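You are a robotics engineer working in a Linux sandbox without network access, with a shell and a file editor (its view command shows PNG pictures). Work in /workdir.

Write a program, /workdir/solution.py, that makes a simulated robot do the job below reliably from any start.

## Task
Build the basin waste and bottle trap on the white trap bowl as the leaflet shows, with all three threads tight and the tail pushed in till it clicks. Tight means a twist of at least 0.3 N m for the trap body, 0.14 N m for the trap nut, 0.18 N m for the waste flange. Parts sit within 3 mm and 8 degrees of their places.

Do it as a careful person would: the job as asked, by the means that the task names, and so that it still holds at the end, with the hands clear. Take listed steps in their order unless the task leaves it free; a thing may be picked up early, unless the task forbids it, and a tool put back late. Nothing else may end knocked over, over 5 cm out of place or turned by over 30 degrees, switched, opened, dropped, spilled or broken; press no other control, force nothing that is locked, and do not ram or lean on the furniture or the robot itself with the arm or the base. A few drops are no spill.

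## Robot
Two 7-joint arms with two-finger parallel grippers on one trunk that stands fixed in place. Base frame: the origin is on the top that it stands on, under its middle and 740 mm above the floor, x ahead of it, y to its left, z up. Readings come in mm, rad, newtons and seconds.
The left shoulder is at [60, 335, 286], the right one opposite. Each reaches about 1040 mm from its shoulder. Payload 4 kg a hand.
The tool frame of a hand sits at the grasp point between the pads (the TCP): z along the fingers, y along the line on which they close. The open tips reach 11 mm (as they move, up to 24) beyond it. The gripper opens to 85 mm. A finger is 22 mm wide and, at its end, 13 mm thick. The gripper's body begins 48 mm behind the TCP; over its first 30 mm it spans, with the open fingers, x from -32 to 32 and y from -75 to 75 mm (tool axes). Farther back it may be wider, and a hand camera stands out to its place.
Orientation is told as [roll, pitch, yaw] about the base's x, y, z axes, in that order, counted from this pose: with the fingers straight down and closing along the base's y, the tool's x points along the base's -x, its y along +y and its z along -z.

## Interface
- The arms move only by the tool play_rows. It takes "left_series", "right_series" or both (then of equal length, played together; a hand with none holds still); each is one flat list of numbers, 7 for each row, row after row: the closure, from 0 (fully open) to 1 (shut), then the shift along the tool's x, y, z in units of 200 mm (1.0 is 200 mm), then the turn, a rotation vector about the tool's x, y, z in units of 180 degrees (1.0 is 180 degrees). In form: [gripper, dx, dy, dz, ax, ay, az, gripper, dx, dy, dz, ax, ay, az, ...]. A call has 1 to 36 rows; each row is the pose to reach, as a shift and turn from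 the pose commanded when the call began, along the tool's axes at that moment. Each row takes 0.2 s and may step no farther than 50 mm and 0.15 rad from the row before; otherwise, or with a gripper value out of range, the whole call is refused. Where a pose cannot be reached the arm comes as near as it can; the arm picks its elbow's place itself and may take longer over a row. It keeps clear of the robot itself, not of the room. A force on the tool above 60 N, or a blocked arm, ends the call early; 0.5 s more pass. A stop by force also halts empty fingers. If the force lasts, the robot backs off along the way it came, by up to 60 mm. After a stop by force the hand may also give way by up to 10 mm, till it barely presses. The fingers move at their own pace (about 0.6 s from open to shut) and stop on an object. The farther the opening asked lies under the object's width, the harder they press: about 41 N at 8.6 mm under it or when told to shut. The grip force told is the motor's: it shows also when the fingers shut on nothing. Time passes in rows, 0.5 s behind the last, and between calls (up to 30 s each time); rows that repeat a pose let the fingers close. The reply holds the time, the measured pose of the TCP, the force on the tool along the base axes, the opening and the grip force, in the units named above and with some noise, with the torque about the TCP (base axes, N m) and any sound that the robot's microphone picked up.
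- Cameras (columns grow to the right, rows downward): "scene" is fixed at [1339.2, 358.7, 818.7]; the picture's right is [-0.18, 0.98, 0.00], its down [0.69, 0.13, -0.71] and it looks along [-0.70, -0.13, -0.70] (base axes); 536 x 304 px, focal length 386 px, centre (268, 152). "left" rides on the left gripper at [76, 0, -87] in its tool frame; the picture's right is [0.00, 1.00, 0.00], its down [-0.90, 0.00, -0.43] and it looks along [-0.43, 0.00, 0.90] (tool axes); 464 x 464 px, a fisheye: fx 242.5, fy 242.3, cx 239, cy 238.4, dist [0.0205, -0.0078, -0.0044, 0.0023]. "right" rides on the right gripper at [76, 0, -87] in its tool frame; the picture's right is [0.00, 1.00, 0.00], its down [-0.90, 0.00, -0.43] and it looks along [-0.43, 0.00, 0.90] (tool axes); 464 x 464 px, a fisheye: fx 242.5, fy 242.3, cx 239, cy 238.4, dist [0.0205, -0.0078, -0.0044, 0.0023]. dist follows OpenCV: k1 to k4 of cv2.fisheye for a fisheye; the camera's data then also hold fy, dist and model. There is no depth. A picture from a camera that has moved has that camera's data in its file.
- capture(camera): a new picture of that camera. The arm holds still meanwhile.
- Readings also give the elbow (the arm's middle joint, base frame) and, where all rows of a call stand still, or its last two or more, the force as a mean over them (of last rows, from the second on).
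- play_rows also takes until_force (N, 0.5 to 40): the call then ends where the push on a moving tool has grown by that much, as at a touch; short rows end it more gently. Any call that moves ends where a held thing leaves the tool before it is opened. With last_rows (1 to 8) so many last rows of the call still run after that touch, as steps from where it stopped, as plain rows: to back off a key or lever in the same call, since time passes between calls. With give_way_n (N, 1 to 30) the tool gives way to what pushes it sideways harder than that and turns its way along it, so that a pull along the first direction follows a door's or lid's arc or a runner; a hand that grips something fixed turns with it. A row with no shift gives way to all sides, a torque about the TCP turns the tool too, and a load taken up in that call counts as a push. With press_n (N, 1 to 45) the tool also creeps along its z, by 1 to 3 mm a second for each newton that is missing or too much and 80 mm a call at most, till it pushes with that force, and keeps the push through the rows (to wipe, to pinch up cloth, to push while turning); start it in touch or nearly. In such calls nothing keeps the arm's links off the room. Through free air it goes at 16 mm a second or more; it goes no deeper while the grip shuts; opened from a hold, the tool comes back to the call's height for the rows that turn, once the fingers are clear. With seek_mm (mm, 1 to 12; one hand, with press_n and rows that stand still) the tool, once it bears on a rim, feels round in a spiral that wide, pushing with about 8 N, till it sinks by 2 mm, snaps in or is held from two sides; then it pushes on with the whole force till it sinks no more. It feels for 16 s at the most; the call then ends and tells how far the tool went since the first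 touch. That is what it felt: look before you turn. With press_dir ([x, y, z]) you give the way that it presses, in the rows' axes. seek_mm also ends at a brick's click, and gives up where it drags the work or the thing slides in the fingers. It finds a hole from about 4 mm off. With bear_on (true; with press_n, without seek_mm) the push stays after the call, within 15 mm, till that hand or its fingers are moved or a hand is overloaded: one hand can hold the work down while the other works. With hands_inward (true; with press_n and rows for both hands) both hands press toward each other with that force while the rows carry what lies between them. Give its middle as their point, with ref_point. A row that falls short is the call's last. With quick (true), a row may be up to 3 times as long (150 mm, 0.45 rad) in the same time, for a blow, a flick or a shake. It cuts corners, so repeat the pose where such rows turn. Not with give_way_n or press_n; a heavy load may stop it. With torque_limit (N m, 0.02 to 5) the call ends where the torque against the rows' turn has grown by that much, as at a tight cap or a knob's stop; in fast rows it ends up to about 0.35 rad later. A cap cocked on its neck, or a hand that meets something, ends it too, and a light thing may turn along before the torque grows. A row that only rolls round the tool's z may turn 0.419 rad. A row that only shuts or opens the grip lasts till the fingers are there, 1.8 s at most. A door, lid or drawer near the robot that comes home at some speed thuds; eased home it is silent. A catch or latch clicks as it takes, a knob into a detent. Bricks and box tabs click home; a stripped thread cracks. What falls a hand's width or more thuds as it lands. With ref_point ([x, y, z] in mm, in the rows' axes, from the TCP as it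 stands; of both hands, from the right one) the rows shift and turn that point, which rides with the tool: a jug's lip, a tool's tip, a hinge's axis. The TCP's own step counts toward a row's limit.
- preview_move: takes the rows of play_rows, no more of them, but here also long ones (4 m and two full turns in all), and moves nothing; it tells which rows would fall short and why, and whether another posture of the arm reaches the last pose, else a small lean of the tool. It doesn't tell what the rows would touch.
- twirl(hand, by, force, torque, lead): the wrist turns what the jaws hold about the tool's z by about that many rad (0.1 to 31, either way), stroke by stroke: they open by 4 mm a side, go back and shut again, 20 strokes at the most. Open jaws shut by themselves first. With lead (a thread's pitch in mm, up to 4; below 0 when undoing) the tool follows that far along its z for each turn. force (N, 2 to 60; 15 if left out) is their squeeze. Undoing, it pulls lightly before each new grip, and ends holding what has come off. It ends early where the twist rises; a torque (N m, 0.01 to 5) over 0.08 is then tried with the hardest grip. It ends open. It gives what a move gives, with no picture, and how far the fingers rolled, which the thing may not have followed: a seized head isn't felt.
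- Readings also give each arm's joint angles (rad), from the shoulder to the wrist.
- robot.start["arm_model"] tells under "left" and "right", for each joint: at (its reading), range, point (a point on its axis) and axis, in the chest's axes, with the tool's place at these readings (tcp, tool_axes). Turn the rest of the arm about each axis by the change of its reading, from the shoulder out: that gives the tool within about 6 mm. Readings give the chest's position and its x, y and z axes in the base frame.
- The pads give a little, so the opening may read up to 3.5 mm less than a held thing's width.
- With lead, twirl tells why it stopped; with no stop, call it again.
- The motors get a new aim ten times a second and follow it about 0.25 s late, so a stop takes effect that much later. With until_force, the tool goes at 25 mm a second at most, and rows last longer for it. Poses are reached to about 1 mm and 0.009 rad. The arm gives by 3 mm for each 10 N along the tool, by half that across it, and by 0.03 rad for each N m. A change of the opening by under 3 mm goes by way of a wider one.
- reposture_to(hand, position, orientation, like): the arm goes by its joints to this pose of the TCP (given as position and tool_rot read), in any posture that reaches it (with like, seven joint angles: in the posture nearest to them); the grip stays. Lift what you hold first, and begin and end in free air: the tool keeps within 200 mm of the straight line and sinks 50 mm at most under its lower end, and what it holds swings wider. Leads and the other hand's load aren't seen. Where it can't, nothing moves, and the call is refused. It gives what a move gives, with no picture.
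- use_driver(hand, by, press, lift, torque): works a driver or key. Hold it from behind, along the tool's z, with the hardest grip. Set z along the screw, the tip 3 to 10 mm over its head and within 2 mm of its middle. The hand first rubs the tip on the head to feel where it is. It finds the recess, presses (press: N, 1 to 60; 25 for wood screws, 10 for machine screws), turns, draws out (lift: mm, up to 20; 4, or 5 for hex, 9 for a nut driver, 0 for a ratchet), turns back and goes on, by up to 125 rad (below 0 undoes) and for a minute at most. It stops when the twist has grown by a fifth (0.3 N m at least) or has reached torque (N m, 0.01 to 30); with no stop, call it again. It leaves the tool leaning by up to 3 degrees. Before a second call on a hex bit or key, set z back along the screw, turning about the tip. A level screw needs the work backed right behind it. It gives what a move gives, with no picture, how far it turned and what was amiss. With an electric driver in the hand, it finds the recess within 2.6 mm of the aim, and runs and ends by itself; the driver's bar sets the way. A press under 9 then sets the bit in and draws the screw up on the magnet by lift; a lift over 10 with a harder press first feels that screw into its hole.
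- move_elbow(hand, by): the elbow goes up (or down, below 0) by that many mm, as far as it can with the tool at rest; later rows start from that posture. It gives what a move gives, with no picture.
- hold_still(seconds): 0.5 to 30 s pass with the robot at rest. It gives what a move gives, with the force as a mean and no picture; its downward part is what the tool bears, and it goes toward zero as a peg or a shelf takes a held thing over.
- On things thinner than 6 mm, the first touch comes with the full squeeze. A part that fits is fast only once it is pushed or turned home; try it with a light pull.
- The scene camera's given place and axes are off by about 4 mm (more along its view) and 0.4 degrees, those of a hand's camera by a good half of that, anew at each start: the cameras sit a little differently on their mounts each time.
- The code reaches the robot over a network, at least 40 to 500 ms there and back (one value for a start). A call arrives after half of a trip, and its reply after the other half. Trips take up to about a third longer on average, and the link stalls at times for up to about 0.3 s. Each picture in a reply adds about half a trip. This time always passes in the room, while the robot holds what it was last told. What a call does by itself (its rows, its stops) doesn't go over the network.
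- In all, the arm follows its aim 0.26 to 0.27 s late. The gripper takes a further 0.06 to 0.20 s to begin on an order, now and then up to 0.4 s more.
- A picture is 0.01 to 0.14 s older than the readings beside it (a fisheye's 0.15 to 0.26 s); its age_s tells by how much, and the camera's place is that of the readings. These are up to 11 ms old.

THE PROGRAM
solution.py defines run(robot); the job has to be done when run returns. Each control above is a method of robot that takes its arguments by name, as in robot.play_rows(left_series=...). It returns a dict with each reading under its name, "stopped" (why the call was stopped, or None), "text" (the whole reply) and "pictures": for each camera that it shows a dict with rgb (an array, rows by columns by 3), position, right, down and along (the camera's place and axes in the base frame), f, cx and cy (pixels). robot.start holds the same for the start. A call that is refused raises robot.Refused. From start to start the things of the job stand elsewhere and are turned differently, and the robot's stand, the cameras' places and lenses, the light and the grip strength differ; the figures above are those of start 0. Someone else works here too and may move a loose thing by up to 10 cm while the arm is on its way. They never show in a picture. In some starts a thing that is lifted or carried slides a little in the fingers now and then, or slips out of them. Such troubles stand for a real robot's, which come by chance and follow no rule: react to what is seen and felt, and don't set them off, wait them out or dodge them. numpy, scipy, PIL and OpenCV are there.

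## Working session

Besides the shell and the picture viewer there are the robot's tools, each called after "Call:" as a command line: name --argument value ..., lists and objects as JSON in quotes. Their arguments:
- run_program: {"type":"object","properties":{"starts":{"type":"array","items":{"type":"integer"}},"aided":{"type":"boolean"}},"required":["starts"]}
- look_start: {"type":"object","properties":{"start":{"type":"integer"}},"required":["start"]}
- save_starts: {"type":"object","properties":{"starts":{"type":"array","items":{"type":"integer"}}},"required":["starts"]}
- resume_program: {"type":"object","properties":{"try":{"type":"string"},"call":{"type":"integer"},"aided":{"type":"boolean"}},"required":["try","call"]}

Start 0 reads:
time_s: 0.0
left_position: [399.2, 492.6, 325.4]
left_tool_rot: [0.0, 0.0, 0.0]
left_force: [-0.9, 0.2, -0.9]
left_wrist_torque: [-0.01, 0.03, -0.02]
left_width: 85.2
left_finger_force: 0.1
left_joint angles: [-0.086, 0.166, 0.436, 1.628, -0.072, 1.363, -2.611]
left_elbow: [129.8, 342.0, 699.3]
right_position: [499.1, -334.7, 244.2]
right_tool_rot: [0.0, 0.0, 0.002]
right_force: [0.0, -0.4, -0.5]
right_wrist_torque: [0.0, 0.0, 0.0]
right_width: 84.9
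right_finger_force: 0.2
right_joint angles: [0.728, 0.557, 1.171, 1.641, -0.529, 1.302, -2.606]
right_elbow: [236.3, -184.0, 639.1]
chest position: [-0.3, 0.3, 285.7]
chest axes: [[1.0, 0.0006, 0.0], [-0.0006, 1.0, 0.0], [0.0, 0.0, 1.0]]
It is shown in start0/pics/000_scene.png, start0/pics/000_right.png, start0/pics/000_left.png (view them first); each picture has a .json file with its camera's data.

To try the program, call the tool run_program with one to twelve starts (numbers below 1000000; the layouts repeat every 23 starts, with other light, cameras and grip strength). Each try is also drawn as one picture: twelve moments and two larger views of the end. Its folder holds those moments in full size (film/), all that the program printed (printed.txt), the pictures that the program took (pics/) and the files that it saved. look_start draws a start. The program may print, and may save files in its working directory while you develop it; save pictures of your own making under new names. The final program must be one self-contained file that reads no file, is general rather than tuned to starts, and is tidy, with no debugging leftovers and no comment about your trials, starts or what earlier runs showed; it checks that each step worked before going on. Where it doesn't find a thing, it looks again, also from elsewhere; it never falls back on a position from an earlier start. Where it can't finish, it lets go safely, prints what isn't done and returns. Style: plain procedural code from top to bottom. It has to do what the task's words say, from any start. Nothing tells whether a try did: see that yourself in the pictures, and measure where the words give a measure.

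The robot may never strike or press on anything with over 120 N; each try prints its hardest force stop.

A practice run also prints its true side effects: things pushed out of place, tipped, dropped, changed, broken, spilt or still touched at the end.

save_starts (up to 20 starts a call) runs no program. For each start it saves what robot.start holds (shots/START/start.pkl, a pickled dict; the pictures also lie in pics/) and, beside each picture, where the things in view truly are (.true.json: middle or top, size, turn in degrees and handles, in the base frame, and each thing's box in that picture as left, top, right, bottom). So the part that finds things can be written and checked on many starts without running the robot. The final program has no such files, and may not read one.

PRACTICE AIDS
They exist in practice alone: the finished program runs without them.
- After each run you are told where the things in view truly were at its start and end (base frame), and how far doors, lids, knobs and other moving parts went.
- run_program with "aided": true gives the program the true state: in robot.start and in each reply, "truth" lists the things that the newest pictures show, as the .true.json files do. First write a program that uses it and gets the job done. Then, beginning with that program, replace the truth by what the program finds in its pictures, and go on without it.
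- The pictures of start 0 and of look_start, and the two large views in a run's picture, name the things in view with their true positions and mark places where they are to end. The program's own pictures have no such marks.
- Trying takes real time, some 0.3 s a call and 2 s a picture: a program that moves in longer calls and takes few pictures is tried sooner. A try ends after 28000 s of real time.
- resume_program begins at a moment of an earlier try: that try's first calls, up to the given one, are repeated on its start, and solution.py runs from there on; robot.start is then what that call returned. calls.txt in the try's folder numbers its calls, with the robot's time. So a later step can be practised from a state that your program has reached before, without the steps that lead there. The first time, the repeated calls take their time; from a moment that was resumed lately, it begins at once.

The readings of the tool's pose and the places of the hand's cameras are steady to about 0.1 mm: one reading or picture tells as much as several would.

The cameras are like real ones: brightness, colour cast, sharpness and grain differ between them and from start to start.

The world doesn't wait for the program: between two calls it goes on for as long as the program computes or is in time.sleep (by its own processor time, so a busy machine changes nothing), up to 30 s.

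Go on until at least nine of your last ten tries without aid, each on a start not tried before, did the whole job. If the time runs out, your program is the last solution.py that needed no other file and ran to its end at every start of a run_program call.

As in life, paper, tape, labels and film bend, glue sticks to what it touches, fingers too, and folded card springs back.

```bash
cd /workdir; ls -laR . | head -50; cat start0/pics/*.json; nproc; python3 -c "import numpy, scipy, cv2, PIL; print(numpy.__version__, scipy.__version__, cv2.__version__, PIL.__version__)"; pip list 2>/dev/null
```

```text
.:
total 16
drwxr-xr-x  4 agent agent 4096 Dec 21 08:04 .
drwxr-xr-x 22 root  root  4096 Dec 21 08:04 ..
drwxr-xr-x  2 agent agent 4096 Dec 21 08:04 pics
drwxr-xr-x  3 agent agent 4096 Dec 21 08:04 start0

./pics:
total 8
drwxr-xr-x 2 agent agent 4096 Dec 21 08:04 .
drwxr-xr-x 4 agent agent 4096 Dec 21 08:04 ..

./start0:
total 12
drwxr-xr-x 3 agent agent 4096 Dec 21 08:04 .
drwxr-xr-x 4 agent agent 4096 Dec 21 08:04 ..
drwxr-xr-x 2 agent agent 4096 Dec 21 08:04 pics

./start0/pics:
total 884
drwxr-xr-x 2 agent agent   4096 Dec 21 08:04 .
drwxr-xr-x 3 agent agent   4096 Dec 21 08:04 ..
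-rw-r--r-- 1 agent agent    270 Jan  1  1970 000_left.json
-rw-r--r-- 1 agent agent 306278 Jan  1  1970 000_left.png
-rw-r--r-- 1 agent agent    271 Jan  1  1970 000_right.json
-rw-r--r-- 1 agent agent 300579 Jan  1  1970 000_right.png
-rw-r--r-- 1 agent agent    192 Jan  1  1970 000_scene.json
-rw-r--r-- 1 agent agent 273102 Jan  1  1970 000_scene.png
{"position": [323.6, 491.3, 412.2], "right": [-0.0022, 1.0, -0.0003], "down": [0.9031, 0.0022, 0.4293], "along": [0.4293, 0.0007, -0.9031], "f": 242.5, "cx": 239.0, "cy": 238.4, "fy": 242.3, "dist": [0.0205, -0.0078, -0.0044, 0.0023], "model": "fisheye", "age_s": 0.217}{"position": [423.3, -333.8, 332.1], "right": [-0.0026, 1.0, -0.0003], "down": [0.9028, 0.0026, 0.4301], "along": [0.4301, 0.0008, -0.9028], "f": 242.5, "cx": 239.0, "cy": 238.4, "fy": 242.3, "dist": [0.0205, -0.0078, -0.0044, 0.0023], "model": "fisheye", "age_s": 0.186}{"position": [1339.2, 358.7, 818.7], "right": [-0.1846, 0.9828, 0.0], "down": [0.688, 0.1292, -0.7141], "along": [-0.7019, -0.1318, -0.7], "f": 386.0, "cx": 268.0, "cy": 152.0, "age_s": 0.113}2
2.3.5 1.16.1 4.12.0 12.3.0
```

View /workdir/start0/pics/000_scene.png

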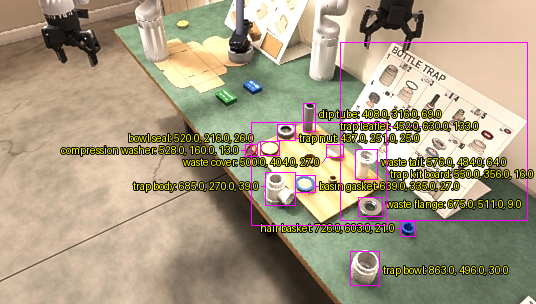

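View /workdir/start0/pics/000_right.png

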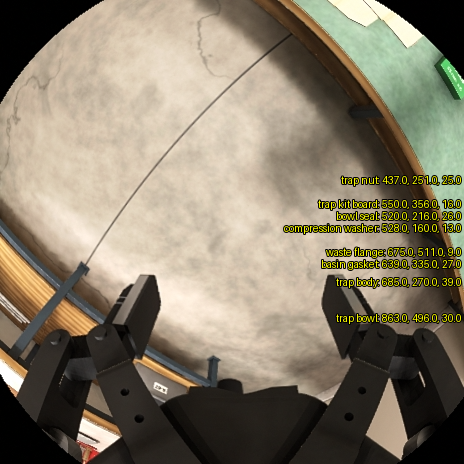

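View /workdir/start0/pics/000_left.png

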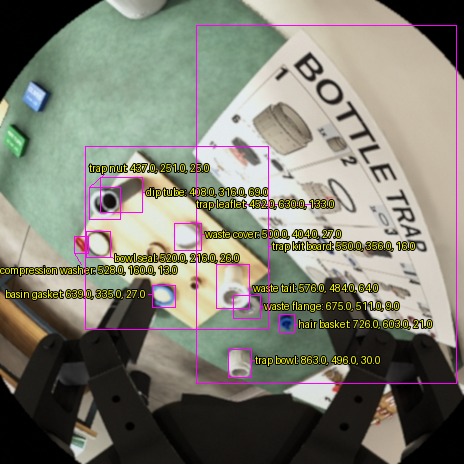

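Call:
save_starts --starts '[0,1,2,3,4,5,6,7,8,9,10,11,12,13,14,15,16,17,18,19]'

```text
shots/0: start.pkl, pics/000_scene.true.json, pics/000_right.true.json, pics/000_left.true.json
shots/1: start.pkl, pics/000_scene.true.json, pics/000_right.true.json, pics/000_left.true.json
shots/2: start.pkl, pics/000_scene.true.json, pics/000_right.true.json, pics/000_left.true.json
shots/3: start.pkl, pics/000_scene.true.json, pics/000_right.true.json, pics/000_left.true.json
shots/4: start.pkl, pics/000_scene.true.json, pics/000_right.true.json, pics/000_left.true.json
shots/5: start.pkl, pics/000_scene.true.json, pics/000_right.true.json, pics/000_left.true.json
shots/6: start.pkl, pics/000_scene.true.json, pics/000_right.true.json, pics/000_left.true.json
shots/7: start.pkl, pics/000_scene.true.json, pics/000_right.true.json, pics/000_left.true.json
shots/8: start.pkl, pics/000_scene.true.json, pics/000_right.true.json, pics/000_left.true.json
shots/9: start.pkl, pics/000_scene.true.json, pics/000_right.true.json, pics/000_left.true.json
shots/10: start.pkl, pics/000_scene.true.json, pics/000_right.true.json, pics/000_left.true.json
shots/11: start.pkl, pics/000_scene.true.json, pics/000_right.true.json, pics/000_left.true.json
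shots/12: start.pkl, pics/000_scene.true.json, pics/000_right.true.json, pics/000_left.true.json
shots/13: start.pkl, pics/000_scene.true.json, pics/000_right.true.json, pics/000_left.true.json
shots/14: start.pkl, pics/000_scene.true.json, pics/000_right.true.json, pics/000_left.true.json
shots/15: start.pkl, pics/000_scene.true.json, pics/000_right.true.json, pics/000_left.true.json
shots/16: start.pkl, pics/000_scene.true.json, pics/000_right.true.json, pics/000_left.true.json
shots/17: start.pkl, pics/000_scene.true.json, pics/000_right.true.json, pics/000_left.true.json
shots/18: start.pkl, pics/000_scene.true.json, pics/000_right.true.json, pics/000_left.true.json
shots/19: start.pkl, pics/000_scene.true.json, pics/000_right.true.json, pics/000_left.true.json
```

Call:
look_start --start 1

```text
time_s: 0.0
left_position: [386.4, 489.6, 348.0]
left_tool_rot: [0.0, 0.0, 0.0]
left_force: [0.2, 0.5, 0.7]
left_wrist_torque: [0.05, 0.01, 0.01]
left_width: 85.5
left_finger_force: 0.1
left_joint angles: [-0.077, 0.124, 0.438, 1.604, -0.052, 1.426, -2.621]
left_elbow: [112.6, 340.4, 704.7]
right_position: [498.8, -334.7, 244.3]
right_tool_rot: [0.0, 0.0, 0.0]
right_force: [0.9, -0.2, 0.1]
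right_wrist_torque: [-0.01, -0.04, -0.02]
right_width: 85.0
right_finger_force: 0.1
right_joint angles: [-0.562, 0.496, -0.833, 1.593, 0.384, 1.223, 2.8]
right_elbow: [219.5, -440.5, 659.5]
chest position: [-0.2, 0.5, 285.7]
chest axes: [[1.0, 0.0006, 0.0], [-0.0006, 1.0, 0.0], [0.0, 0.0, 1.0]]
pictures: runs/002_start1/pics/000_scene.png, runs/002_start1/pics/000_right.png, runs/002_start1/pics/000_left.png
```

```bash
cd /workdir; ls shots/0 shots/0/pics; cat shots/0/pics/000_scene.true.json; echo; python3 -c "
import pickle
d=pickle.load(open('shots/0/start.pkl','rb'))
for k,v in d.items():
    if k=='pictures':
        for c,p in v.items(): print(c,{a:(b.shape if hasattr(b,'shape') else b) for a,b in p.items()})
    else: print(k,repr(v))
"
```

```text
shots/0:
pics
start.pkl

shots/0/pics:
000_left.json
000_left.png
000_left.true.json
000_right.json
000_right.png
000_right.true.json
000_scene.json
000_scene.png
000_scene.true.json
{"time_s": 0.0, "things": [{"name": "trap bowl", "centre": [863.0, 496.0, 30.0], "size": [55.0, 55.0, 60.0], "yaw": 124.0, "tilt": 0, "foot_top_z": [0.0, 60.0], "box": [350, 251, 379, 285]}, {"name": "bowl seal", "centre": [520.0, 216.0, 26.0], "size": [55.0, 55.0, 4.0], "yaw": 45.0, "tilt": 0, "foot_top_z": [24.0, 28.0], "box": [260, 141, 279, 155]}, {"name": "dip tube", "centre": [408.0, 316.0, 69.0], "size": [28.0, 28.0, 90.0], "yaw": 45.0, "tilt": 0, "foot_top_z": [24.0, 114.0], "box": [303, 103, 315, 131]}, {"name": "compression washer", "centre": [528.0, 160.0, 13.0], "size": [38.0, 38.0, 9.0], "yaw": -110.0, "tilt": 31, "foot_top_z": [-4.0, 31.0], "box": [245, 144, 257, 156]}, {"name": "basin gasket", "centre": [639.0, 335.0, 27.0], "size": [53.0, 53.0, 5.0], "yaw": 45.0, "tilt": 0, "foot_top_z": [24.0, 29.0], "box": [295, 175, 315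, 192]}, {"name": "hair basket", "centre": [726.0, 603.0, 21.0], "size": [30.0, 30.0, 42.0], "yaw": -99.0, "tilt": 0, "foot_top_z": [0.0, 42.0], "box": [401, 221, 415, 236]}, {"name": "waste cover", "centre": [500.0, 404.0, 27.0], "size": [46.0, 46.0, 26.0], "yaw": 94.0, "tilt": 0, "foot_top_z": [14.0, 40.0], "box": [326, 144, 343, 157]}, {"name": "trap body", "centre": [685.0, 270.0, 39.0], "size": [78.0, 56.0, 78.0], "yaw": 60.0, "tilt": 0, "foot_top_z": [0.0, 78.0], "box": [265, 172, 295, 205]}, {"name": "trap nut", "centre": [437.0, 251.0, 25.0], "size": [52.0, 52.0, 21.0], "yaw": -125.0, "tilt": 0, "foot_top_z": [14.0, 35.0], "box": [277, 124, 295, 140]}, {"name": "waste tail", "centre": [576.0, 484.0, 64.0], "size": [52.0, 52.0, 81.0], "yaw": 45.0, "tilt": 0, "foot_top_z": [24.0, 105.0], "box": [355, 149, 377, 179]}, {"name": "waste flange", "centre": [675.0, 511.0, 9.0], "size": [58.0, 58.0, 18.0], "yaw": -138.0, "tilt": 0, "foot_top_z": [0.0, 18.0], "box": [358, 197, 382, 216]}, {"name": "trap leaflet", "centre": [452.0, 630.0, 133.0], "size": [420.0, 193.0, 265.0], "yaw": 42.0, "tilt": 0, "foot_top_z": [0.0, 265.0], "box": [340, 42, 527, 220]}, {"name": "trap kit board", "centre": [550.0, 356.0, 16.0], "size": [330.0, 235.0, 31.0], "yaw": 45.0, "tilt": 0, "foot_top_z": [0.0, 31.0], "box": [251, 122, 386, 225]}]}
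stopped None
text 'time_s: 0.0\nleft_position: [399.2, 492.6, 325.4]\nleft_tool_rot: [0.0, 0.0, 0.0]\nleft_force: [-0.9, 0.2, -0.9]\nleft_wrist_torque: [-0.01, 0.03, -0.02]\nleft_width: 85.2\nleft_finger_force: 0.1\nleft_joint angles: [-0.086, 0.166, 0.436, 1.628, -0.072, 1.363, -2.611]\nleft_elbow: [129.8, 342.0, 699.3]\nright_position: [499.1, -334.7, 244.2]\nright_tool_rot: [0.0, 0.0, 0.002]\nright_force: [0.0, -0.4, -0.5]\nright_wrist_torque: [0.0, 0.0, 0.0]\nright_width: 84.9\nright_finger_force: 0.2\nright_joint angles: [0.728, 0.557, 1.171, 1.641, -0.529, 1.302, -2.606]\nright_elbow: [236.3, -184.0, 639.1]\nchest position: [-0.3, 0.3, 285.7]\nchest axes: [[1.0, 0.0006, 0.0], [-0.0006, 1.0, 0.0], [0.0, 0.0, 1.0]]'
time_s 0.0
left_position [399.2, 492.6, 325.4]
left_tool_rot [0.0, 0.0, 0.0]
left_force [-0.9, 0.2, -0.9]
left_wrist_torque [-0.01, 0.03, -0.02]
left_width 85.2
left_finger_force 0.1
left_joint angles [-0.086, 0.166, 0.436, 1.628, -0.072, 1.363, -2.611]
left_elbow [129.8, 342.0, 699.3]
right_position [499.1, -334.7, 244.2]
right_tool_rot [0.0, 0.0, 0.002]
right_force [0.0, -0.4, -0.5]
right_wrist_torque [0.0, 0.0, 0.0]
right_width 84.9
right_finger_force 0.2
right_joint angles [0.728, 0.557, 1.171, 1.641, -0.529, 1.302, -2.606]
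right_elbow [236.3, -184.0, 639.1]
chest position [-0.3, 0.3, 285.7]
chest axes [[1.0, 0.0006, 0.0], [-0.0006, 1.0, 0.0], [0.0, 0.0, 1.0]]
scene {'position': (3,), 'right': (3,), 'down': (3,), 'along': (3,), 'f': 386.0, 'cx': 268.0, 'cy': 152.0, 'age_s': 0.113, 'rgb': (304, 536, 3)}
right {'position': (3,), 'right': (3,), 'down': (3,), 'along': (3,), 'f': 242.5, 'cx': 239.0, 'cy': 238.4, 'fy': 242.3, 'dist': (4,), 'model': 'fisheye', 'age_s': 0.186, 'rgb': (464, 464, 3)}
left {'position': (3,), 'right': (3,), 'down': (3,), 'along': (3,), 'f': 242.5, 'cx': 239.0, 'cy': 238.4, 'fy': 242.3, 'dist': (4,), 'model': 'fisheye', 'age_s': 0.217, 'rgb': (464, 464, 3)}
arm_model {'left': {'at': [-0.08482, 0.16598, 0.43703, 1.62926, -0.07138, 1.3624, -2.61031], 'range': [[-3.05433, 3.05433], [-2.19911, 2.19911], [-3.05433, 3.05433], [0.03491, 2.53073], [-3.05433, 3.05433], [-2.04204, 2.04204], [-3.05433, 3.05433]], 'point': [[60.0, 330.0, -128.3], [59.5, 335.4, 0.0], [93.6, 344.7, 207.5], [131.4, 342.1, 414.6], [310.3, 439.9, 371.0], [399.8, 492.2, 349.1], [399.8, 492.1, 181.6]], 'axis': [[0.0, 0.0, -1.0], [-0.0847, 0.9964, 0.0], [0.1646, 0.014, 0.9863], [-0.4927, 0.8674, 0.0699], [0.8434, 0.4958, -0.207], [-0.5067, 0.8621, 0.0001], [-0.0001, 0.0, -1.0]], 'slides': [False, False, False, False, False, False, False], 'tcp': [399.8, 492.1, 39.6], 'tool_axes': [[-1.0, 0.0, 0.0001], [0.0, 1.0, 0.0], [-0.0001, 0.0, -1.0]]}, 'right': {'at': [0.72728, 0.55641, 1.17181, 1.64113, -0.52918, 1.30271, -2.60525], 'range': [[-3.05433, 3.05433], [-2.19911, 2.19911], [-3.05433, 3.05433], [0.03491, 2.53073], [-3.05433, 3.05433], [-2.04204, 2.04204], [-3.05433, 3.05433]], 'point': [[60.0, -330.0, -128.3], [63.6, -334.0, 0.0], [150.8, -264.9, 178.7], [235.9, -185.9, 354.2], [410.8, -283.4, 296.0], [498.7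, -335.4, 268.0], [498.9, -335.2, 100.6]], 'axis': [[0.0, 0.0, 1.0], [-0.6648, 0.747, 0.0], [-0.3945, -0.3511, -0.8492], [0.3262, 0.8104, -0.4866], [-0.8292, 0.4925, 0.2643], [0.5107, 0.8598, 0.0002], [-0.0007, 0.0001, 1.0]], 'slides': [False, False, False, False, False, False, False], 'tcp': [499.0, -335.3, -41.5], 'tool_axes': [[-1.0, -0.0004, -0.0007], [-0.0004, 1.0, -0.0001], [0.0007, -0.0001, -1.0]]}}
```

Call:
save_starts --starts '[20,21,22]'

```text
shots/20: start.pkl, pics/000_scene.true.json, pics/000_right.true.json, pics/000_left.true.json
shots/21: start.pkl, pics/000_scene.true.json, pics/000_right.true.json, pics/000_left.true.json
shots/22: start.pkl, pics/000_scene.true.json, pics/000_right.true.json, pics/000_left.true.json
```

```bash
cd /workdir; mkdir -p w; cat > w/ov.py <<'E'
import json,pickle,numpy as np,cv2
from PIL import Image
ims=[]
for s in range(23):
    T={}
    for c in ['scene','left','right']:
        for t in json.load(open(f'shots/{s}/pics/000_{c}.true.json'))['things']: T[t['name']]=t
    d=pickle.load(open(f'shots/{s}/start.pkl','rb'))
    print('---',s,d['left_position'],d['right_position'],d['pictures']['scene']['position'],d['chest position'])
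    for n in sorted(T):
        t=T[n]; print('   %-20s'%n,t['centre'],t['size'],t['yaw'],t['tilt'],t['foot_top_z'])
    ims.append(d['pictures']['scene']['rgb'])
ims.append(ims[0]*0)
for k in range(4):
    Image.fromarray(np.vstack([np.hstack(ims[k*6+i*2:k*6+i*2+2]) for i in range(3)])).save(f'w/ov{k}.png')
E
python3 w/ov.py > w/ov.txt; head -130 w/ov.txt
```

```text
--- 0 [399.2, 492.6, 325.4] [499.1, -334.7, 244.2] [1339.2  358.7  818.7] [-0.3, 0.3, 285.7]
   basin gasket         [639.0, 335.0, 27.0] [53.0, 53.0, 5.0] 45.0 0 [24.0, 29.0]
   bowl seal            [520.0, 216.0, 26.0] [55.0, 55.0, 4.0] 45.0 0 [24.0, 28.0]
   compression washer   [528.0, 160.0, 13.0] [38.0, 38.0, 9.0] -110.0 31 [-4.0, 31.0]
   dip tube             [408.0, 316.0, 69.0] [28.0, 28.0, 90.0] 45.0 0 [24.0, 114.0]
   hair basket          [726.0, 603.0, 21.0] [30.0, 30.0, 42.0] -99.0 0 [0.0, 42.0]
   trap body            [685.0, 270.0, 39.0] [78.0, 56.0, 78.0] 60.0 0 [0.0, 78.0]
   trap bowl            [863.0, 496.0, 30.0] [55.0, 55.0, 60.0] 124.0 0 [0.0, 60.0]
   trap kit board       [550.0, 356.0, 16.0] [330.0, 235.0, 31.0] 45.0 0 [0.0, 31.0]
   trap leaflet         [452.0, 630.0, 133.0] [420.0, 193.0, 265.0] 42.0 0 [0.0, 265.0]
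   trap nut             [437.0, 251.0, 25.0] [52.0, 52.0, 21.0] -125.0 0 [14.0, 35.0]
   waste cover          [500.0, 404.0, 27.0] [46.0, 46.0, 26.0] 94.0 0 [14.0, 40.0]
   waste flange         [675.0, 511.0, 9.0] [58.0, 58.0, 18.0] -138.0 0 [0.0, 18.0]
   waste tail           [576.0, 484.0, 64.0] [52.0, 52.0, 81.0] 45.0 0 [24.0, 105.0]
--- 1 [386.4, 489.6, 348.0] [498.8, -334.7, 244.3] [1396.   272.6  795.1] [-0.2, 0.5, 285.7]
   basin gasket         [639.0, 335.0, 27.0] [53.0, 53.0, 5.0] 45.0 0 [24.0, 29.0]
   bowl seal            [520.0, 216.0, 26.0] [55.0, 55.0, 4.0] 45.0 0 [24.0, 28.0]
   compression washer   [486.0, 165.0, 12.0] [38.0, 38.0, 9.0] -30.0 25 [-2.0, 26.0]
   dip tube             [408.0, 316.0, 69.0] [28.0, 28.0, 90.0] 45.0 0 [24.0, 114.0]
   hair basket          [736.0, 588.0, 21.0] [30.0, 30.0, 42.0] -18.0 0 [0.0, 42.0]
   trap body            [644.0, 541.0, 45.0] [78.0, 56.0, 78.0] -57.0 16 [0.0, 91.0]
   trap bowl            [870.0, 527.0, 30.0] [55.0, 55.0, 60.0] 61.0 0 [0.0, 60.0]
   trap kit board       [550.0, 356.0, 16.0] [330.0, 235.0, 31.0] 45.0 0 [0.0, 31.0]
   trap leaflet         [474.0, 625.0, 133.0] [420.0, 193.0, 265.0] 42.0 0 [0.0, 265.0]
   trap nut             [645.0, 212.0, 11.0] [52.0, 52.0, 21.0] -37.0 0 [0.0, 21.0]
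   waste cover          [463.0, 280.0, 27.0] [46.0, 46.0, 26.0] 52.0 0 [14.0, 40.0]
   waste flange         [477.0, 392.0, 23.0] [58.0, 58.0, 18.0] 173.0 0 [14.0, 32.0]
   waste tail           [576.0, 484.0, 64.0] [52.0, 52.0, 81.0] 45.0 0 [24.0, 105.0]
--- 2 [479.9, 599.4, 284.1] [498.7, -334.5, 244.2] [ 294.6 -521.4  818.4] [-0.3, 0.4, 285.7]
   basin gasket         [639.0, 335.0, 27.0] [53.0, 53.0, 5.0] 45.0 0 [24.0, 29.0]
   bowl seal            [520.0, 216.0, 26.0] [55.0, 55.0, 4.0] 45.0 0 [24.0, 28.0]
   compression washer   [352.0, 336.0, 13.0] [38.0, 38.0, 9.0] 179.0 29 [-4.0, 29.0]
   dip tube             [408.0, 316.0, 69.0] [28.0, 28.0, 90.0] 45.0 0 [24.0, 114.0]
   hair basket          [611.0, 218.0, 21.0] [30.0, 30.0, 42.0] -137.0 0 [0.0, 42.0]
   trap body            [478.0, 386.0, 53.0] [78.0, 56.0, 78.0] 45.0 0 [14.0, 92.0]
   trap bowl            [878.0, 479.0, 30.0] [55.0, 55.0, 60.0] -62.0 0 [0.0, 60.0]
   trap kit board       [550.0, 356.0, 16.0] [330.0, 235.0, 31.0] 45.0 0 [0.0, 31.0]
   trap leaflet         [480.0, 648.0, 133.0] [420.0, 193.0, 265.0] 48.0 0 [0.0, 265.0]
   trap nut             [415.0, 213.0, 11.0] [52.0, 52.0, 21.0] 88.0 0 [0.0, 21.0]
   waste cover          [724.0, 453.0, 13.0] [46.0, 46.0, 26.0] 20.0 0 [0.0, 26.0]
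   waste flange         [540.0, 337.0, 26.0] [58.0, 58.0, 18.0] 45.0 0 [17.0, 35.0]
   waste tail           [576.0, 484.0, 64.0] [52.0, 52.0, 81.0] 45.0 0 [24.0, 105.0]
--- 3 [448.5, 611.6, 289.4] [499.1, -334.8, 244.3] [1390.2  366.5 1261.8] [-0.3, 0.4, 285.9]
   basin gasket         [639.0, 335.0, 27.0] [53.0, 53.0, 5.0] 45.0 0 [24.0, 29.0]
   bowl seal            [520.0, 216.0, 26.0] [55.0, 55.0, 4.0] 45.0 0 [24.0, 28.0]
   compression washer   [762.0, 496.0, 5.0] [38.0, 38.0, 9.0] -143.0 0 [0.0, 9.0]
   dip tube             [408.0, 316.0, 69.0] [28.0, 28.0, 90.0] 45.0 0 [24.0, 114.0]
   hair basket          [804.0, 575.0, 21.0] [30.0, 30.0, 42.0] 123.0 0 [0.0, 42.0]
   trap body            [459.0, 152.0, 39.0] [78.0, 56.0, 78.0] -29.0 0 [0.0, 78.0]
   trap bowl            [703.0, 592.0, 30.0] [55.0, 55.0, 60.0] -128.0 0 [0.0, 60.0]
   trap kit board       [550.0, 356.0, 16.0] [330.0, 235.0, 31.0] 45.0 0 [0.0, 31.0]
   trap leaflet         [477.0, 681.0, 133.0] [420.0, 193.0, 265.0] 53.0 0 [0.0, 265.0]
   trap nut             [693.0, 252.0, 11.0] [52.0, 52.0, 21.0] -46.0 0 [0.0, 21.0]
   waste cover          [622.0, 551.0, 13.0] [46.0, 46.0, 26.0] 97.0 0 [0.0, 26.0]
   waste flange         [346.0, 342.0, 10.0] [58.0, 58.0, 18.0] 37.0 6 [-2.0, 22.0]
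   waste tail           [576.0, 484.0, 64.0] [52.0, 52.0, 81.0] 45.0 0 [24.0, 105.0]
--- 4 [424.4, 520.9, 290.5] [498.8, -334.7, 244.1] [1451.1  544.3 1186.3] [-0.2, 0.4, 285.8]
   basin gasket         [639.0, 335.0, 27.0] [53.0, 53.0, 5.0] 45.0 0 [24.0, 29.0]
   bowl seal            [520.0, 216.0, 26.0] [55.0, 55.0, 4.0] 45.0 0 [24.0, 28.0]
   compression washer   [610.0, 191.0, 5.0] [38.0, 38.0, 9.0] -28.0 0 [0.0, 9.0]
   dip tube             [408.0, 316.0, 69.0] [28.0, 28.0, 90.0] 45.0 0 [24.0, 114.0]
   hair basket          [684.0, 278.0, 21.0] [30.0, 30.0, 42.0] 101.0 0 [0.0, 42.0]
   trap body            [499.0, 390.0, 53.0] [78.0, 56.0, 78.0] -115.0 0 [14.0, 92.0]
   trap bowl            [836.0, 551.0, 30.0] [55.0, 55.0, 60.0] 178.0 0 [0.0, 60.0]
   trap kit board       [550.0, 356.0, 16.0] [330.0, 235.0, 31.0] 45.0 0 [0.0, 31.0]
   trap leaflet         [542.0, 686.0, 133.0] [420.0, 193.0, 265.0] 46.0 0 [0.0, 265.0]
   trap nut             [574.0, 281.0, 25.0] [52.0, 52.0, 21.0] 89.0 0 [14.0, 35.0]
   waste cover          [726.0, 368.0, 27.0] [46.0, 46.0, 26.0] -91.0 0 [14.0, 40.0]
   waste flange         [389.0, 240.0, 9.0] [58.0, 58.0, 18.0] -151.0 0 [0.0, 18.0]
   waste tail           [576.0, 484.0, 64.0] [52.0, 52.0, 81.0] 45.0 0 [24.0, 105.0]
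--- 5 [470.0, 485.9, 280.8] [499.1, -334.6, 244.1] [1190.5  340.7  903.3] [-0.2, 0.1, 285.9]
   basin gasket         [639.0, 335.0, 27.0] [53.0, 53.0, 5.0] 45.0 0 [24.0, 29.0]
   bowl seal            [520.0, 216.0, 26.0] [55.0, 55.0, 4.0] 45.0 0 [24.0, 28.0]
   compression washer   [493.0, 462.0, 19.0] [38.0, 38.0, 9.0] 22.0 0 [14.0, 23.0]
   dip tube             [408.0, 316.0, 69.0] [28.0, 28.0, 90.0] 45.0 0 [24.0, 114.0]
   hair basket          [741.0, 304.0, 21.0] [30.0, 30.0, 42.0] -67.0 0 [0.0, 42.0]
   trap body            [470.0, 154.0, 39.0] [78.0, 56.0, 78.0] 118.0 0 [0.0, 78.0]
   trap bowl            [774.0, 480.0, 30.0] [55.0, 55.0, 60.0] 151.0 0 [0.0, 60.0]
   trap kit board       [550.0, 356.0, 16.0] [330.0, 235.0, 31.0] 45.0 0 [0.0, 31.0]
   trap leaflet         [421.0, 609.0, 133.0] [420.0, 193.0, 265.0] 42.0 0 [0.0, 265.0]
   trap nut             [345.0, 293.0, 18.0] [52.0, 52.0, 21.0] -145.0 17 [-1.0, 36.0]
   waste cover          [438.0, 395.0, 27.0] [46.0, 46.0, 26.0] 47.0 0 [14.0, 40.0]
   waste flange         [489.0, 296.0, 23.0] [58.0, 58.0, 18.0] 15.0 0 [14.0, 32.0]
   waste tail           [576.0, 484.0, 64.0] [52.0, 52.0, 81.0] 45.0 0 [24.0, 105.0]
--- 6 [384.2, 462.3, 323.0] [498.9, -334.7, 244.2] [1273.9  145.3  812.4] [-0.3, 0.4, 285.9]
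   basin gasket         [639.0, 335.0, 27.0] [53.0, 53.0, 5.0] 45.0 0 [24.0, 29.0]
   bowl seal            [520.0, 216.0, 26.0] [55.0, 55.0, 4.0] 45.0 0 [24.0, 28.0]
   compression washer   [506.0, 428.0, 19.0] [38.0, 38.0, 9.0] -142.0 0 [14.0, 23.0]
   dip tube             [408.0, 316.0, 69.0] [28.0, 28.0, 90.0] 45.0 0 [24.0, 114.0]
   hair basket          [789.0, 392.0, 21.0] [30.0, 30.0, 42.0] 65.0 0 [0.0, 42.0]
   trap body            [687.0, 521.0, 39.0] [78.0, 56.0, 78.0] 41.0 0 [0.0, 78.0]
   trap bowl            [690.0, 254.0, 30.0] [55.0, 55.0, 60.0] -146.0 0 [0.0, 60.0]
   trap kit board       [550.0, 356.0, 16.0] [330.0, 235.0, 31.0] 45.0 0 [0.0, 31.0]
   trap leaflet         [413.0, 552.0, 133.0] [420.0, 193.0, 265.0] 43.0 0 [0.0, 265.0]
   trap nut             [541.0, 122.0, 11.0] [52.0, 52.0, 21.0] -108.0 0 [0.0, 21.0]
   waste cover          [497.0, 345.0, 27.0] [46.0, 46.0, 26.0] 119.0 0 [14.0, 40.0]
   waste flange         [399.0, 187.0, 9.0] [58.0, 58.0, 18.0] 92.0 0 [0.0, 18.0]
   waste tail           [576.0, 484.0, 64.0] [52.0, 52.0, 81.0] 45.0 0 [24.0, 105.0]
--- 7 [379.8, 458.5, 350.5] [499.0, -334.5, 244.1] [1556.2  338.3 1142.8] [-0.1, 0.5, 285.8]
   basin gasket         [639.0, 343.0, 27.0] [53.0, 53.0, 5.0] 44.0 0 [24.0, 29.0]
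   bowl seal            [517.0, 227.0, 26.0] [55.0, 55.0, 4.0] 44.0 0 [24.0, 28.0]
   compression washer   [680.0, 504.0, 5.0] [38.0, 38.0, 9.0] -126.0 0 [0.0, 9.0]
   dip tube             [408.0, 330.0, 69.0] [28.0, 28.0, 90.0] 44.0 0 [24.0, 114.0]
   hair basket          [755.0, 446.0, 21.0] [30.0, 30.0, 42.0] -46.0 0 [0.0, 42.0]
   trap body            [479.0, 398.0, 53.0] [78.0, 56.0, 78.0] 44.0 0 [14.0, 92.0]
   trap bowl            [805.0, 610.0, 30.0] [55.0, 55.0, 60.0] -43.0 0 [0.0, 60.0]
   trap kit board       [550.0, 366.0, 16.0] [330.0, 235.0, 31.0] 44.0 0 [0.0, 31.0]
   trap leaflet         [488.0, 651.0, 133.0] [420.0, 193.0, 265.0] 44.0 0 [0.0, 265.0]
   trap nut             [369.0, 247.0, 11.0] [52.0, 52.0, 21.0] 71.0 0 [0.0, 21.0]
   waste cover          [717.0, 308.0, 13.0] [46.0, 46.0, 26.0] 148.0 0 [0.0, 26.0]
   waste flange         [552.0, 159.0, 9.0] [58.0, 58.0, 18.0] -41.0 0 [0.0, 18.0]
   waste tail           [579.0, 495.0, 64.0] [52.0, 52.0, 81.0] 44.0 0 [24.0, 105.0]
--- 8 [405.7, 478.3, 288.3] [498.8, -334.7, 244.4] [1234.9  556.9  799.5] [-0.3, 0.3, 285.8]
   basin gasket         [639.0, 335.0, 27.0] [53.0, 53.0, 5.0] 45.0 0 [24.0, 29.0]
   bowl seal            [520.0, 216.0, 26.0] [55.0, 55.0, 4.0] 45.0 0 [24.0, 28.0]
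   compression washer   [422.0, 384.0, 19.0] [38.0, 38.0, 9.0] -142.0 0 [14.0, 23.0]
   dip tube             [408.0, 316.0, 69.0] [28.0, 28.0, 90.0] 45.0 0 [24.0, 114.0]
   hair basket          [798.0, 461.0, 21.0] [30.0, 30.0, 42.0] -98.0 0 [0.0, 42.0]
   trap body            [542.0, 113.0, 39.0] [78.0, 56.0, 78.0] -40.0 0 [0.0, 78.0]
   trap bowl            [658.0, 573.0, 30.0] [55.0, 55.0, 60.0] -135.0 0 [0.0, 60.0]
   trap kit board       [550.0, 356.0, 16.0] [330.0, 235.0, 31.0] 45.0 0 [0.0, 31.0]
   trap leaflet         [465.0, 654.0, 133.0] [420.0, 193.0, 265.0] 45.0 0 [0.0, 265.0]
   trap nut             [355.0, 255.0, 11.0] [52.0, 52.0, 21.0] -6.0 0 [0.0, 21.0]
   waste cover          [501.0, 451.0, 27.0] [46.0, 46.0, 26.0] -52.0 0 [14.0, 40.0]
   waste flange         [767.0, 331.0, 9.0] [58.0, 58.0, 18.0] 97.0 0 [0.0, 18.0]
   waste tail           [576.0, 484.0, 64.0] [52.0, 52.0, 81.0] 45.0 0 [24.0, 105.0]
--- 9 [415.6, 605.8, 293.6] [498.8, -334.8, 244.2] [1174.   413.1  998. ] [-0.2, 0.3, 285.8]
   basin gasket         [639.0, 335.0, 27.0] [53.0, 53.0, 5.0] 45.0 0 [24.0, 29.0]
   bowl seal            [520.0, 216.0, 26.0] [55.0, 55.0, 4.0] 45.0 0 [24.0, 28.0]
   compression washer   [328.0, 317.0, 5.0] [38.0, 38.0, 9.0] -4.0 0 [0.0, 9.0]
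```

View /workdir/w/ov0.png

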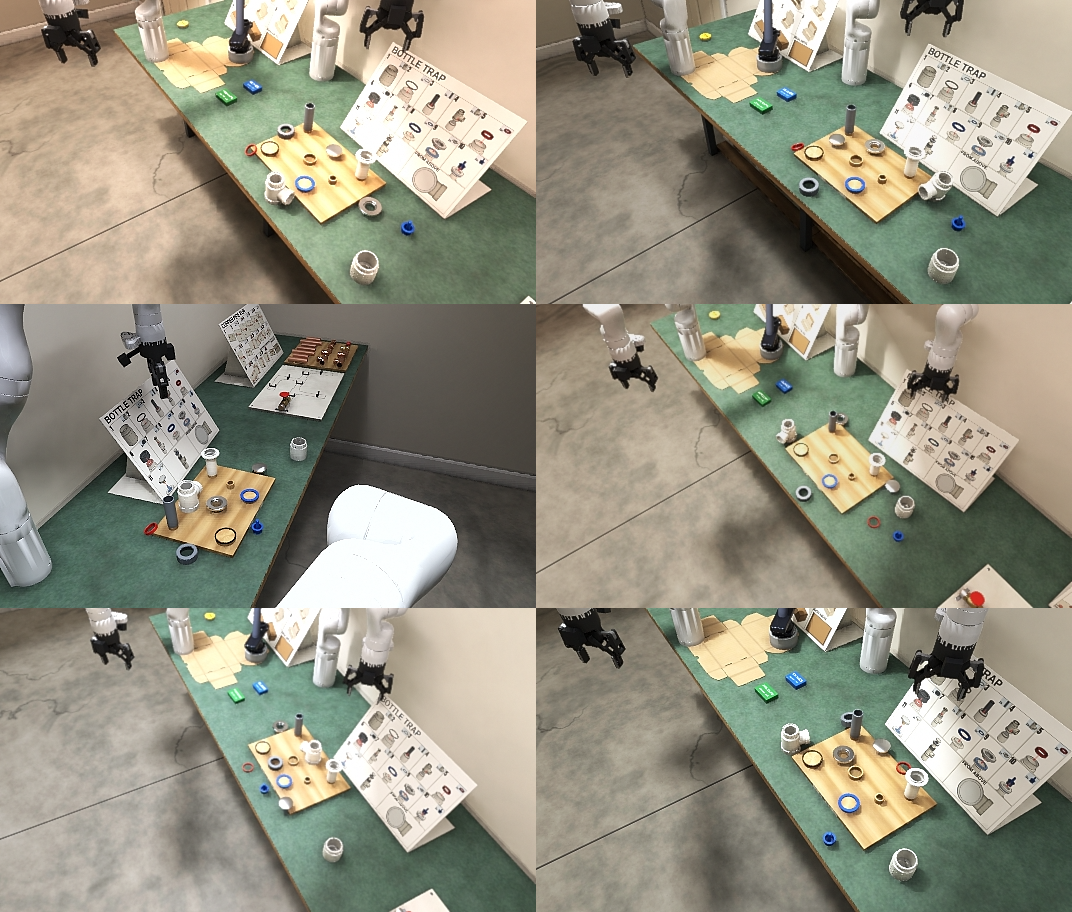

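```bash
cd /workdir; cat > w/ov2.py <<'E'
import json,pickle,numpy as np
names=['trap kit board','trap leaflet','trap bowl','trap body','compression washer','trap nut','waste flange','hair basket','waste cover']
for s in range(23):
    T={}
    for c in ['scene','left','right']:
        for t in json.load(open(f'shots/{s}/pics/000_{c}.true.json'))['things']: T[t['name']]=t
    o='%2d '%s
    for n in names:
        t=T.get(n)
        if not t: o+=' ?';continue
        o+='%s %d,%d,%d'%(n.split()[-1][:4],*t['centre'])+(' y%d'%t['yaw'] if n in names[:2]+['trap body'] else '')+(' T%d'%t['tilt'] if t['tilt'] else '')+'|'
    print(o, len(T))
E
python3 w/ov2.py
```

```text
 0 boar 550,356,16 y45|leaf 452,630,133 y42|bowl 863,496,30|body 685,270,39 y60|wash 528,160,13 T31|nut 437,251,25|flan 675,511,9|bask 726,603,21|cove 500,404,27| 13
 1 boar 550,356,16 y45|leaf 474,625,133 y42|bowl 870,527,30|body 644,541,45 y-57 T16|wash 486,165,12 T25|nut 645,212,11|flan 477,392,23|bask 736,588,21|cove 463,280,27| 13
 2 boar 550,356,16 y45|leaf 480,648,133 y48|bowl 878,479,30|body 478,386,53 y45|wash 352,336,13 T29|nut 415,213,11|flan 540,337,26|bask 611,218,21|cove 724,453,13| 13
 3 boar 550,356,16 y45|leaf 477,681,133 y53|bowl 703,592,30|body 459,152,39 y-29|wash 762,496,5|nut 693,252,11|flan 346,342,10 T6|bask 804,575,21|cove 622,551,13| 13
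 4 boar 550,356,16 y45|leaf 542,686,133 y46|bowl 836,551,30|body 499,390,53 y-115|wash 610,191,5|nut 574,281,25|flan 389,240,9|bask 684,278,21|cove 726,368,27| 13
 5 boar 550,356,16 y45|leaf 421,609,133 y42|bowl 774,480,30|body 470,154,39 y118|wash 493,462,19|nut 345,293,18 T17|flan 489,296,23|bask 741,304,21|cove 438,395,27| 13
 6 boar 550,356,16 y45|leaf 413,552,133 y43|bowl 690,254,30|body 687,521,39 y41|wash 506,428,19|nut 541,122,11|flan 399,187,9|bask 789,392,21|cove 497,345,27| 13
 7 boar 550,366,16 y44|leaf 488,651,133 y44|bowl 805,610,30|body 479,398,53 y44|wash 680,504,5|nut 369,247,11|flan 552,159,9|bask 755,446,21|cove 717,308,13| 13
 8 boar 550,356,16 y45|leaf 465,654,133 y45|bowl 658,573,30|body 542,113,39 y-40|wash 422,384,19|nut 355,255,11|flan 767,331,9|bask 798,461,21|cove 501,451,27| 13
 9 boar 550,356,16 y45|leaf 505,734,133 y42|bowl 767,472,30|body 507,428,53 y-77|wash 328,317,5|nut 596,168,11|flan 706,597,9|bask 427,201,21|cove 755,337,13| 13
10 boar 550,356,16 y45|leaf 485,634,133 y44|bowl 706,272,30|body 518,404,53 y167|wash 701,483,5|nut 349,375,11|flan 743,407,18 T43|bask 685,564,21|cove 336,269,13| 13
11 boar 545,346,16 y44|leaf 501,711,133 y49|bowl 821,517,30|body 474,378,53 y44|wash 460,136,5|nut 707,441,19 T20|flan 542,290,24 T5|bask 782,388,21|cove 638,581,13| 13
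12 boar 550,356,16 y45|leaf 542,687,133 y45|bowl 708,600,30|body 478,386,53 y45|wash 664,507,5|nut 360,269,11|flan 618,180,9|bask 736,425,21|cove 818,572,13| 13
13 boar 550,356,16 y45|leaf 415,603,133 y43|bowl 804,672,30|body 488,408,53 y-132|wash 699,457,13 T29|nut 364,247,11|flan 640,219,9|bask 493,142,21|cove 769,328,13| 13
14 boar 544,370,16 y43|leaf 480,706,133 y41|bowl 819,504,30|body 465,142,39 y-73|wash 455,282,19|nut 390,241,11|flan 513,393,24 T4|bask 721,518,21|cove 715,315,13| 13
15 boar 541,358,16 y47|leaf 501,726,133 y49|bowl 700,583,30|body 754,462,26 y-40 T94|wash 644,244,5|nut 457,379,25|flan 785,532,9|bask 693,282,21|cove 541,142,13| 13
16 boar 585,391,16 y45|leaf 486,712,133 y48|bowl 821,598,30|body 536,456,53 y-137|wash 729,609,5|nut 496,211,18 T16|flan 369,401,9|bask 451,250,21|cove 594,194,13| 13
17 boar 550,356,16 y45|leaf 419,607,133 y37|bowl 726,601,30|body 325,156,25 y-76 T93|wash 661,516,5|nut 521,388,25|flan 574,284,23|bask 830,504,21|cove 684,282,13| 13
18  ?leaf 486,648,133 y45|bowl 806,550,30|body 697,574,39 y-101|wash 558,155,5|nut 758,357,18 T17|flan 320,335,9|bask 625,202,21|cove 739,446,13| 12
19 boar 550,356,16 y45|leaf 421,648,133 y48|bowl 730,517,30|body 694,270,39 y-48|wash 661,590,5|nut 326,364,11|flan 540,337,26|bask 579,177,21|cove 742,329,13| 13
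20 boar 550,356,16 y45|leaf 482,672,133 y45|bowl 709,539,30|body 503,430,53 y22|wash 360,240,5|nut 583,281,25|flan 722,405,23|bask 734,299,21|cove 754,622,13| 13
21 boar 550,356,16 y45|leaf 444,611,133 y39|bowl 826,482,30|body 326,302,39 y147|wash 631,249,12 T25|nut 746,305,11|flan 549,130,9|bask 776,430,16 T82|cove 658,528,13| 13
22 boar 550,356,16 y45|leaf 472,685,133 y51|bowl 857,512,30|body 707,495,39 y60|wash 620,201,5|nut 427,168,11|flan 348,368,9|bask 687,260,21|cove 741,394,27| 13
```

View /workdir/w/ov2.png

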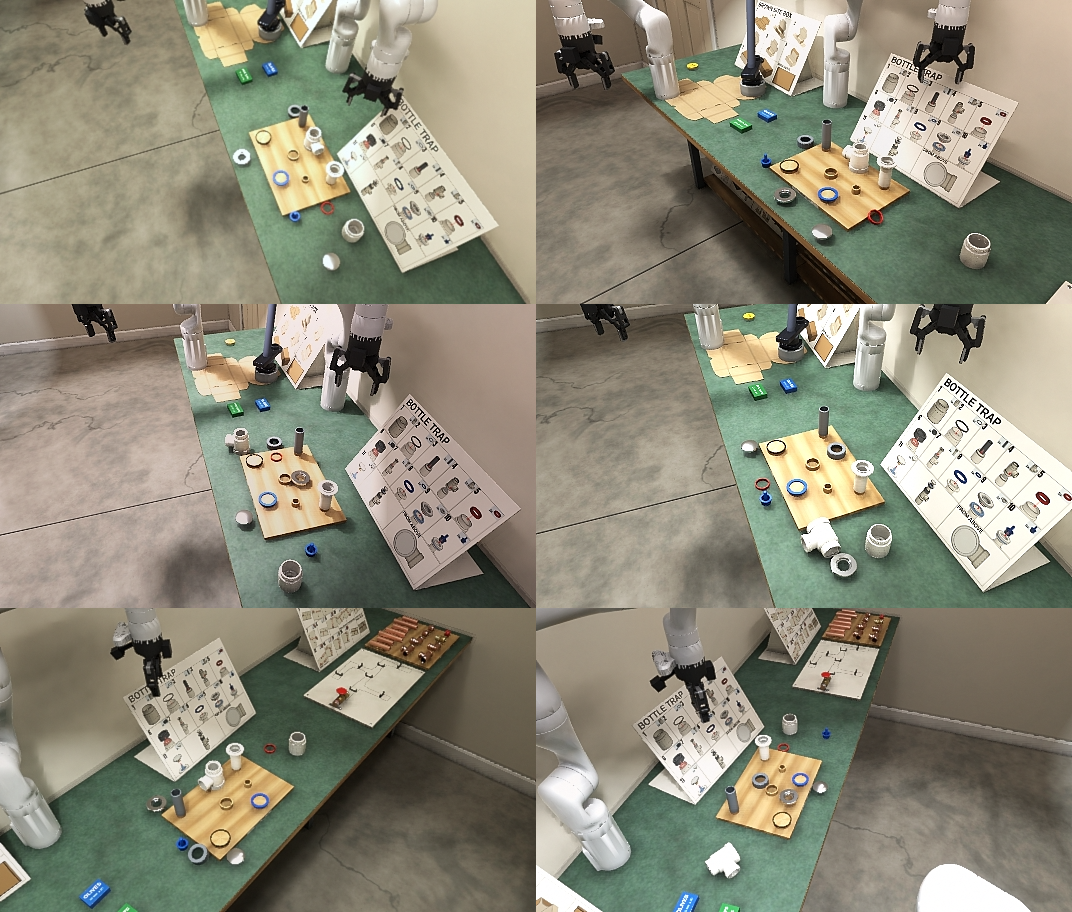

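```bash
cd /workdir; cat > w/lib0.py <<'E'
import numpy as np, cv2, pickle, json, time
from scipy.spatial.transform import Rotation as Rot
R0=np.diag([-1.,1.,-1.])
S={}
def rot_of(rpy): return Rot.from_euler('xyz',rpy).as_matrix()@R0
def rpy_of(R): return Rot.from_matrix(R@R0.T).as_euler('xyz')
def down(yaw,pitch=0,roll=0): return rot_of([roll,pitch,yaw])
def init(robot):
    S['robot']=robot; S['r']=robot.start; S['grip']={'left':0.,'right':0.}
    S['truth']={}
    note(robot.start)
def note(r):
    S['r']=r
    t=r.get('truth')
    if t:
        if isinstance(t,dict): t=t.get('things',t)
        try:
            for x in t: S['truth'][x['name']]=x
        except Exception as e: print('truth?',t)
    return r
def pose(h):
    r=S['r']; return np.array(r[h+'_position'],float),rot_of(r[h+'_tool_rot'])
def move(h,p,R=None,grip=None,step=40,astep=0.14,**kw):
    p0,Ra=pose(h)
    if R is None: R=Ra
    if grip is not None: S['grip'][h]=grip
    d=Ra.T@(np.array(p,float)-p0); rv=Rot.from_matrix(Ra.T@R).as_rotvec()
    n=max(1,int(np.ceil(max(np.linalg.norm(d)/step,np.linalg.norm(rv)/astep))))
    n=min(n,36)
    rows=[]
    for i in range(1,n+1): rows+=[S['grip'][h],*(d*i/n/200),*(rv*i/n/np.pi)]
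    return note(S['robot'].play_rows(**{h+'_series':[float(x) for x in rows]},**kw))
def snap(c,name=None):
    r=note(S['robot'].capture(camera=c)); pic=r['pictures'][c]
    if name: pickle.dump((pic,{k:v for k,v in r.items() if k!='pictures'}),open(name+'.pkl','wb'))
    return pic
CAM=np.array([76.,0,-87]); ALONG=np.array([-0.43,0,0.903])
def look(h,target,dist,yaw,pitch=0,**kw):
    R=down(yaw,pitch); c=np.array(target,float)-R@ALONG*dist
    return move(h,c-R@CAM,R,**kw)
E
cat w/lib0.py > solution.py; cat >> solution.py <<'E'
def run(robot):
    init(robot); print(robot.start.get('truth'))
    print([k for k in dir(robot) if not k.startswith('_')])
    T=S['truth']; L=T['trap leaflet']; c=np.array(L['centre']); y=np.radians(L['yaw'])
    u=np.array([np.cos(y),np.sin(y),0]); n=np.array([np.sin(y),-np.cos(y),0])
    r=move('left',[600,400,330],down(y+np.pi/2-1.0)); print(r['text'],list(r['pictures']))
    i=0
    for a,b,d in [(0,0,260),(-130,50,150),(0,50,150),(130,50,150),(130,-30,160),(0,-30,160),(-130,-30,160)]:
        tg=c+u*a+np.array([0,0,b])-n*b*0.6
        r=look('left',tg,d+40,y+np.pi/2,-0.35); print(r['text'])
        snap('left','leaf%d'%i); i+=1
E
```

```text
(no output)
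```

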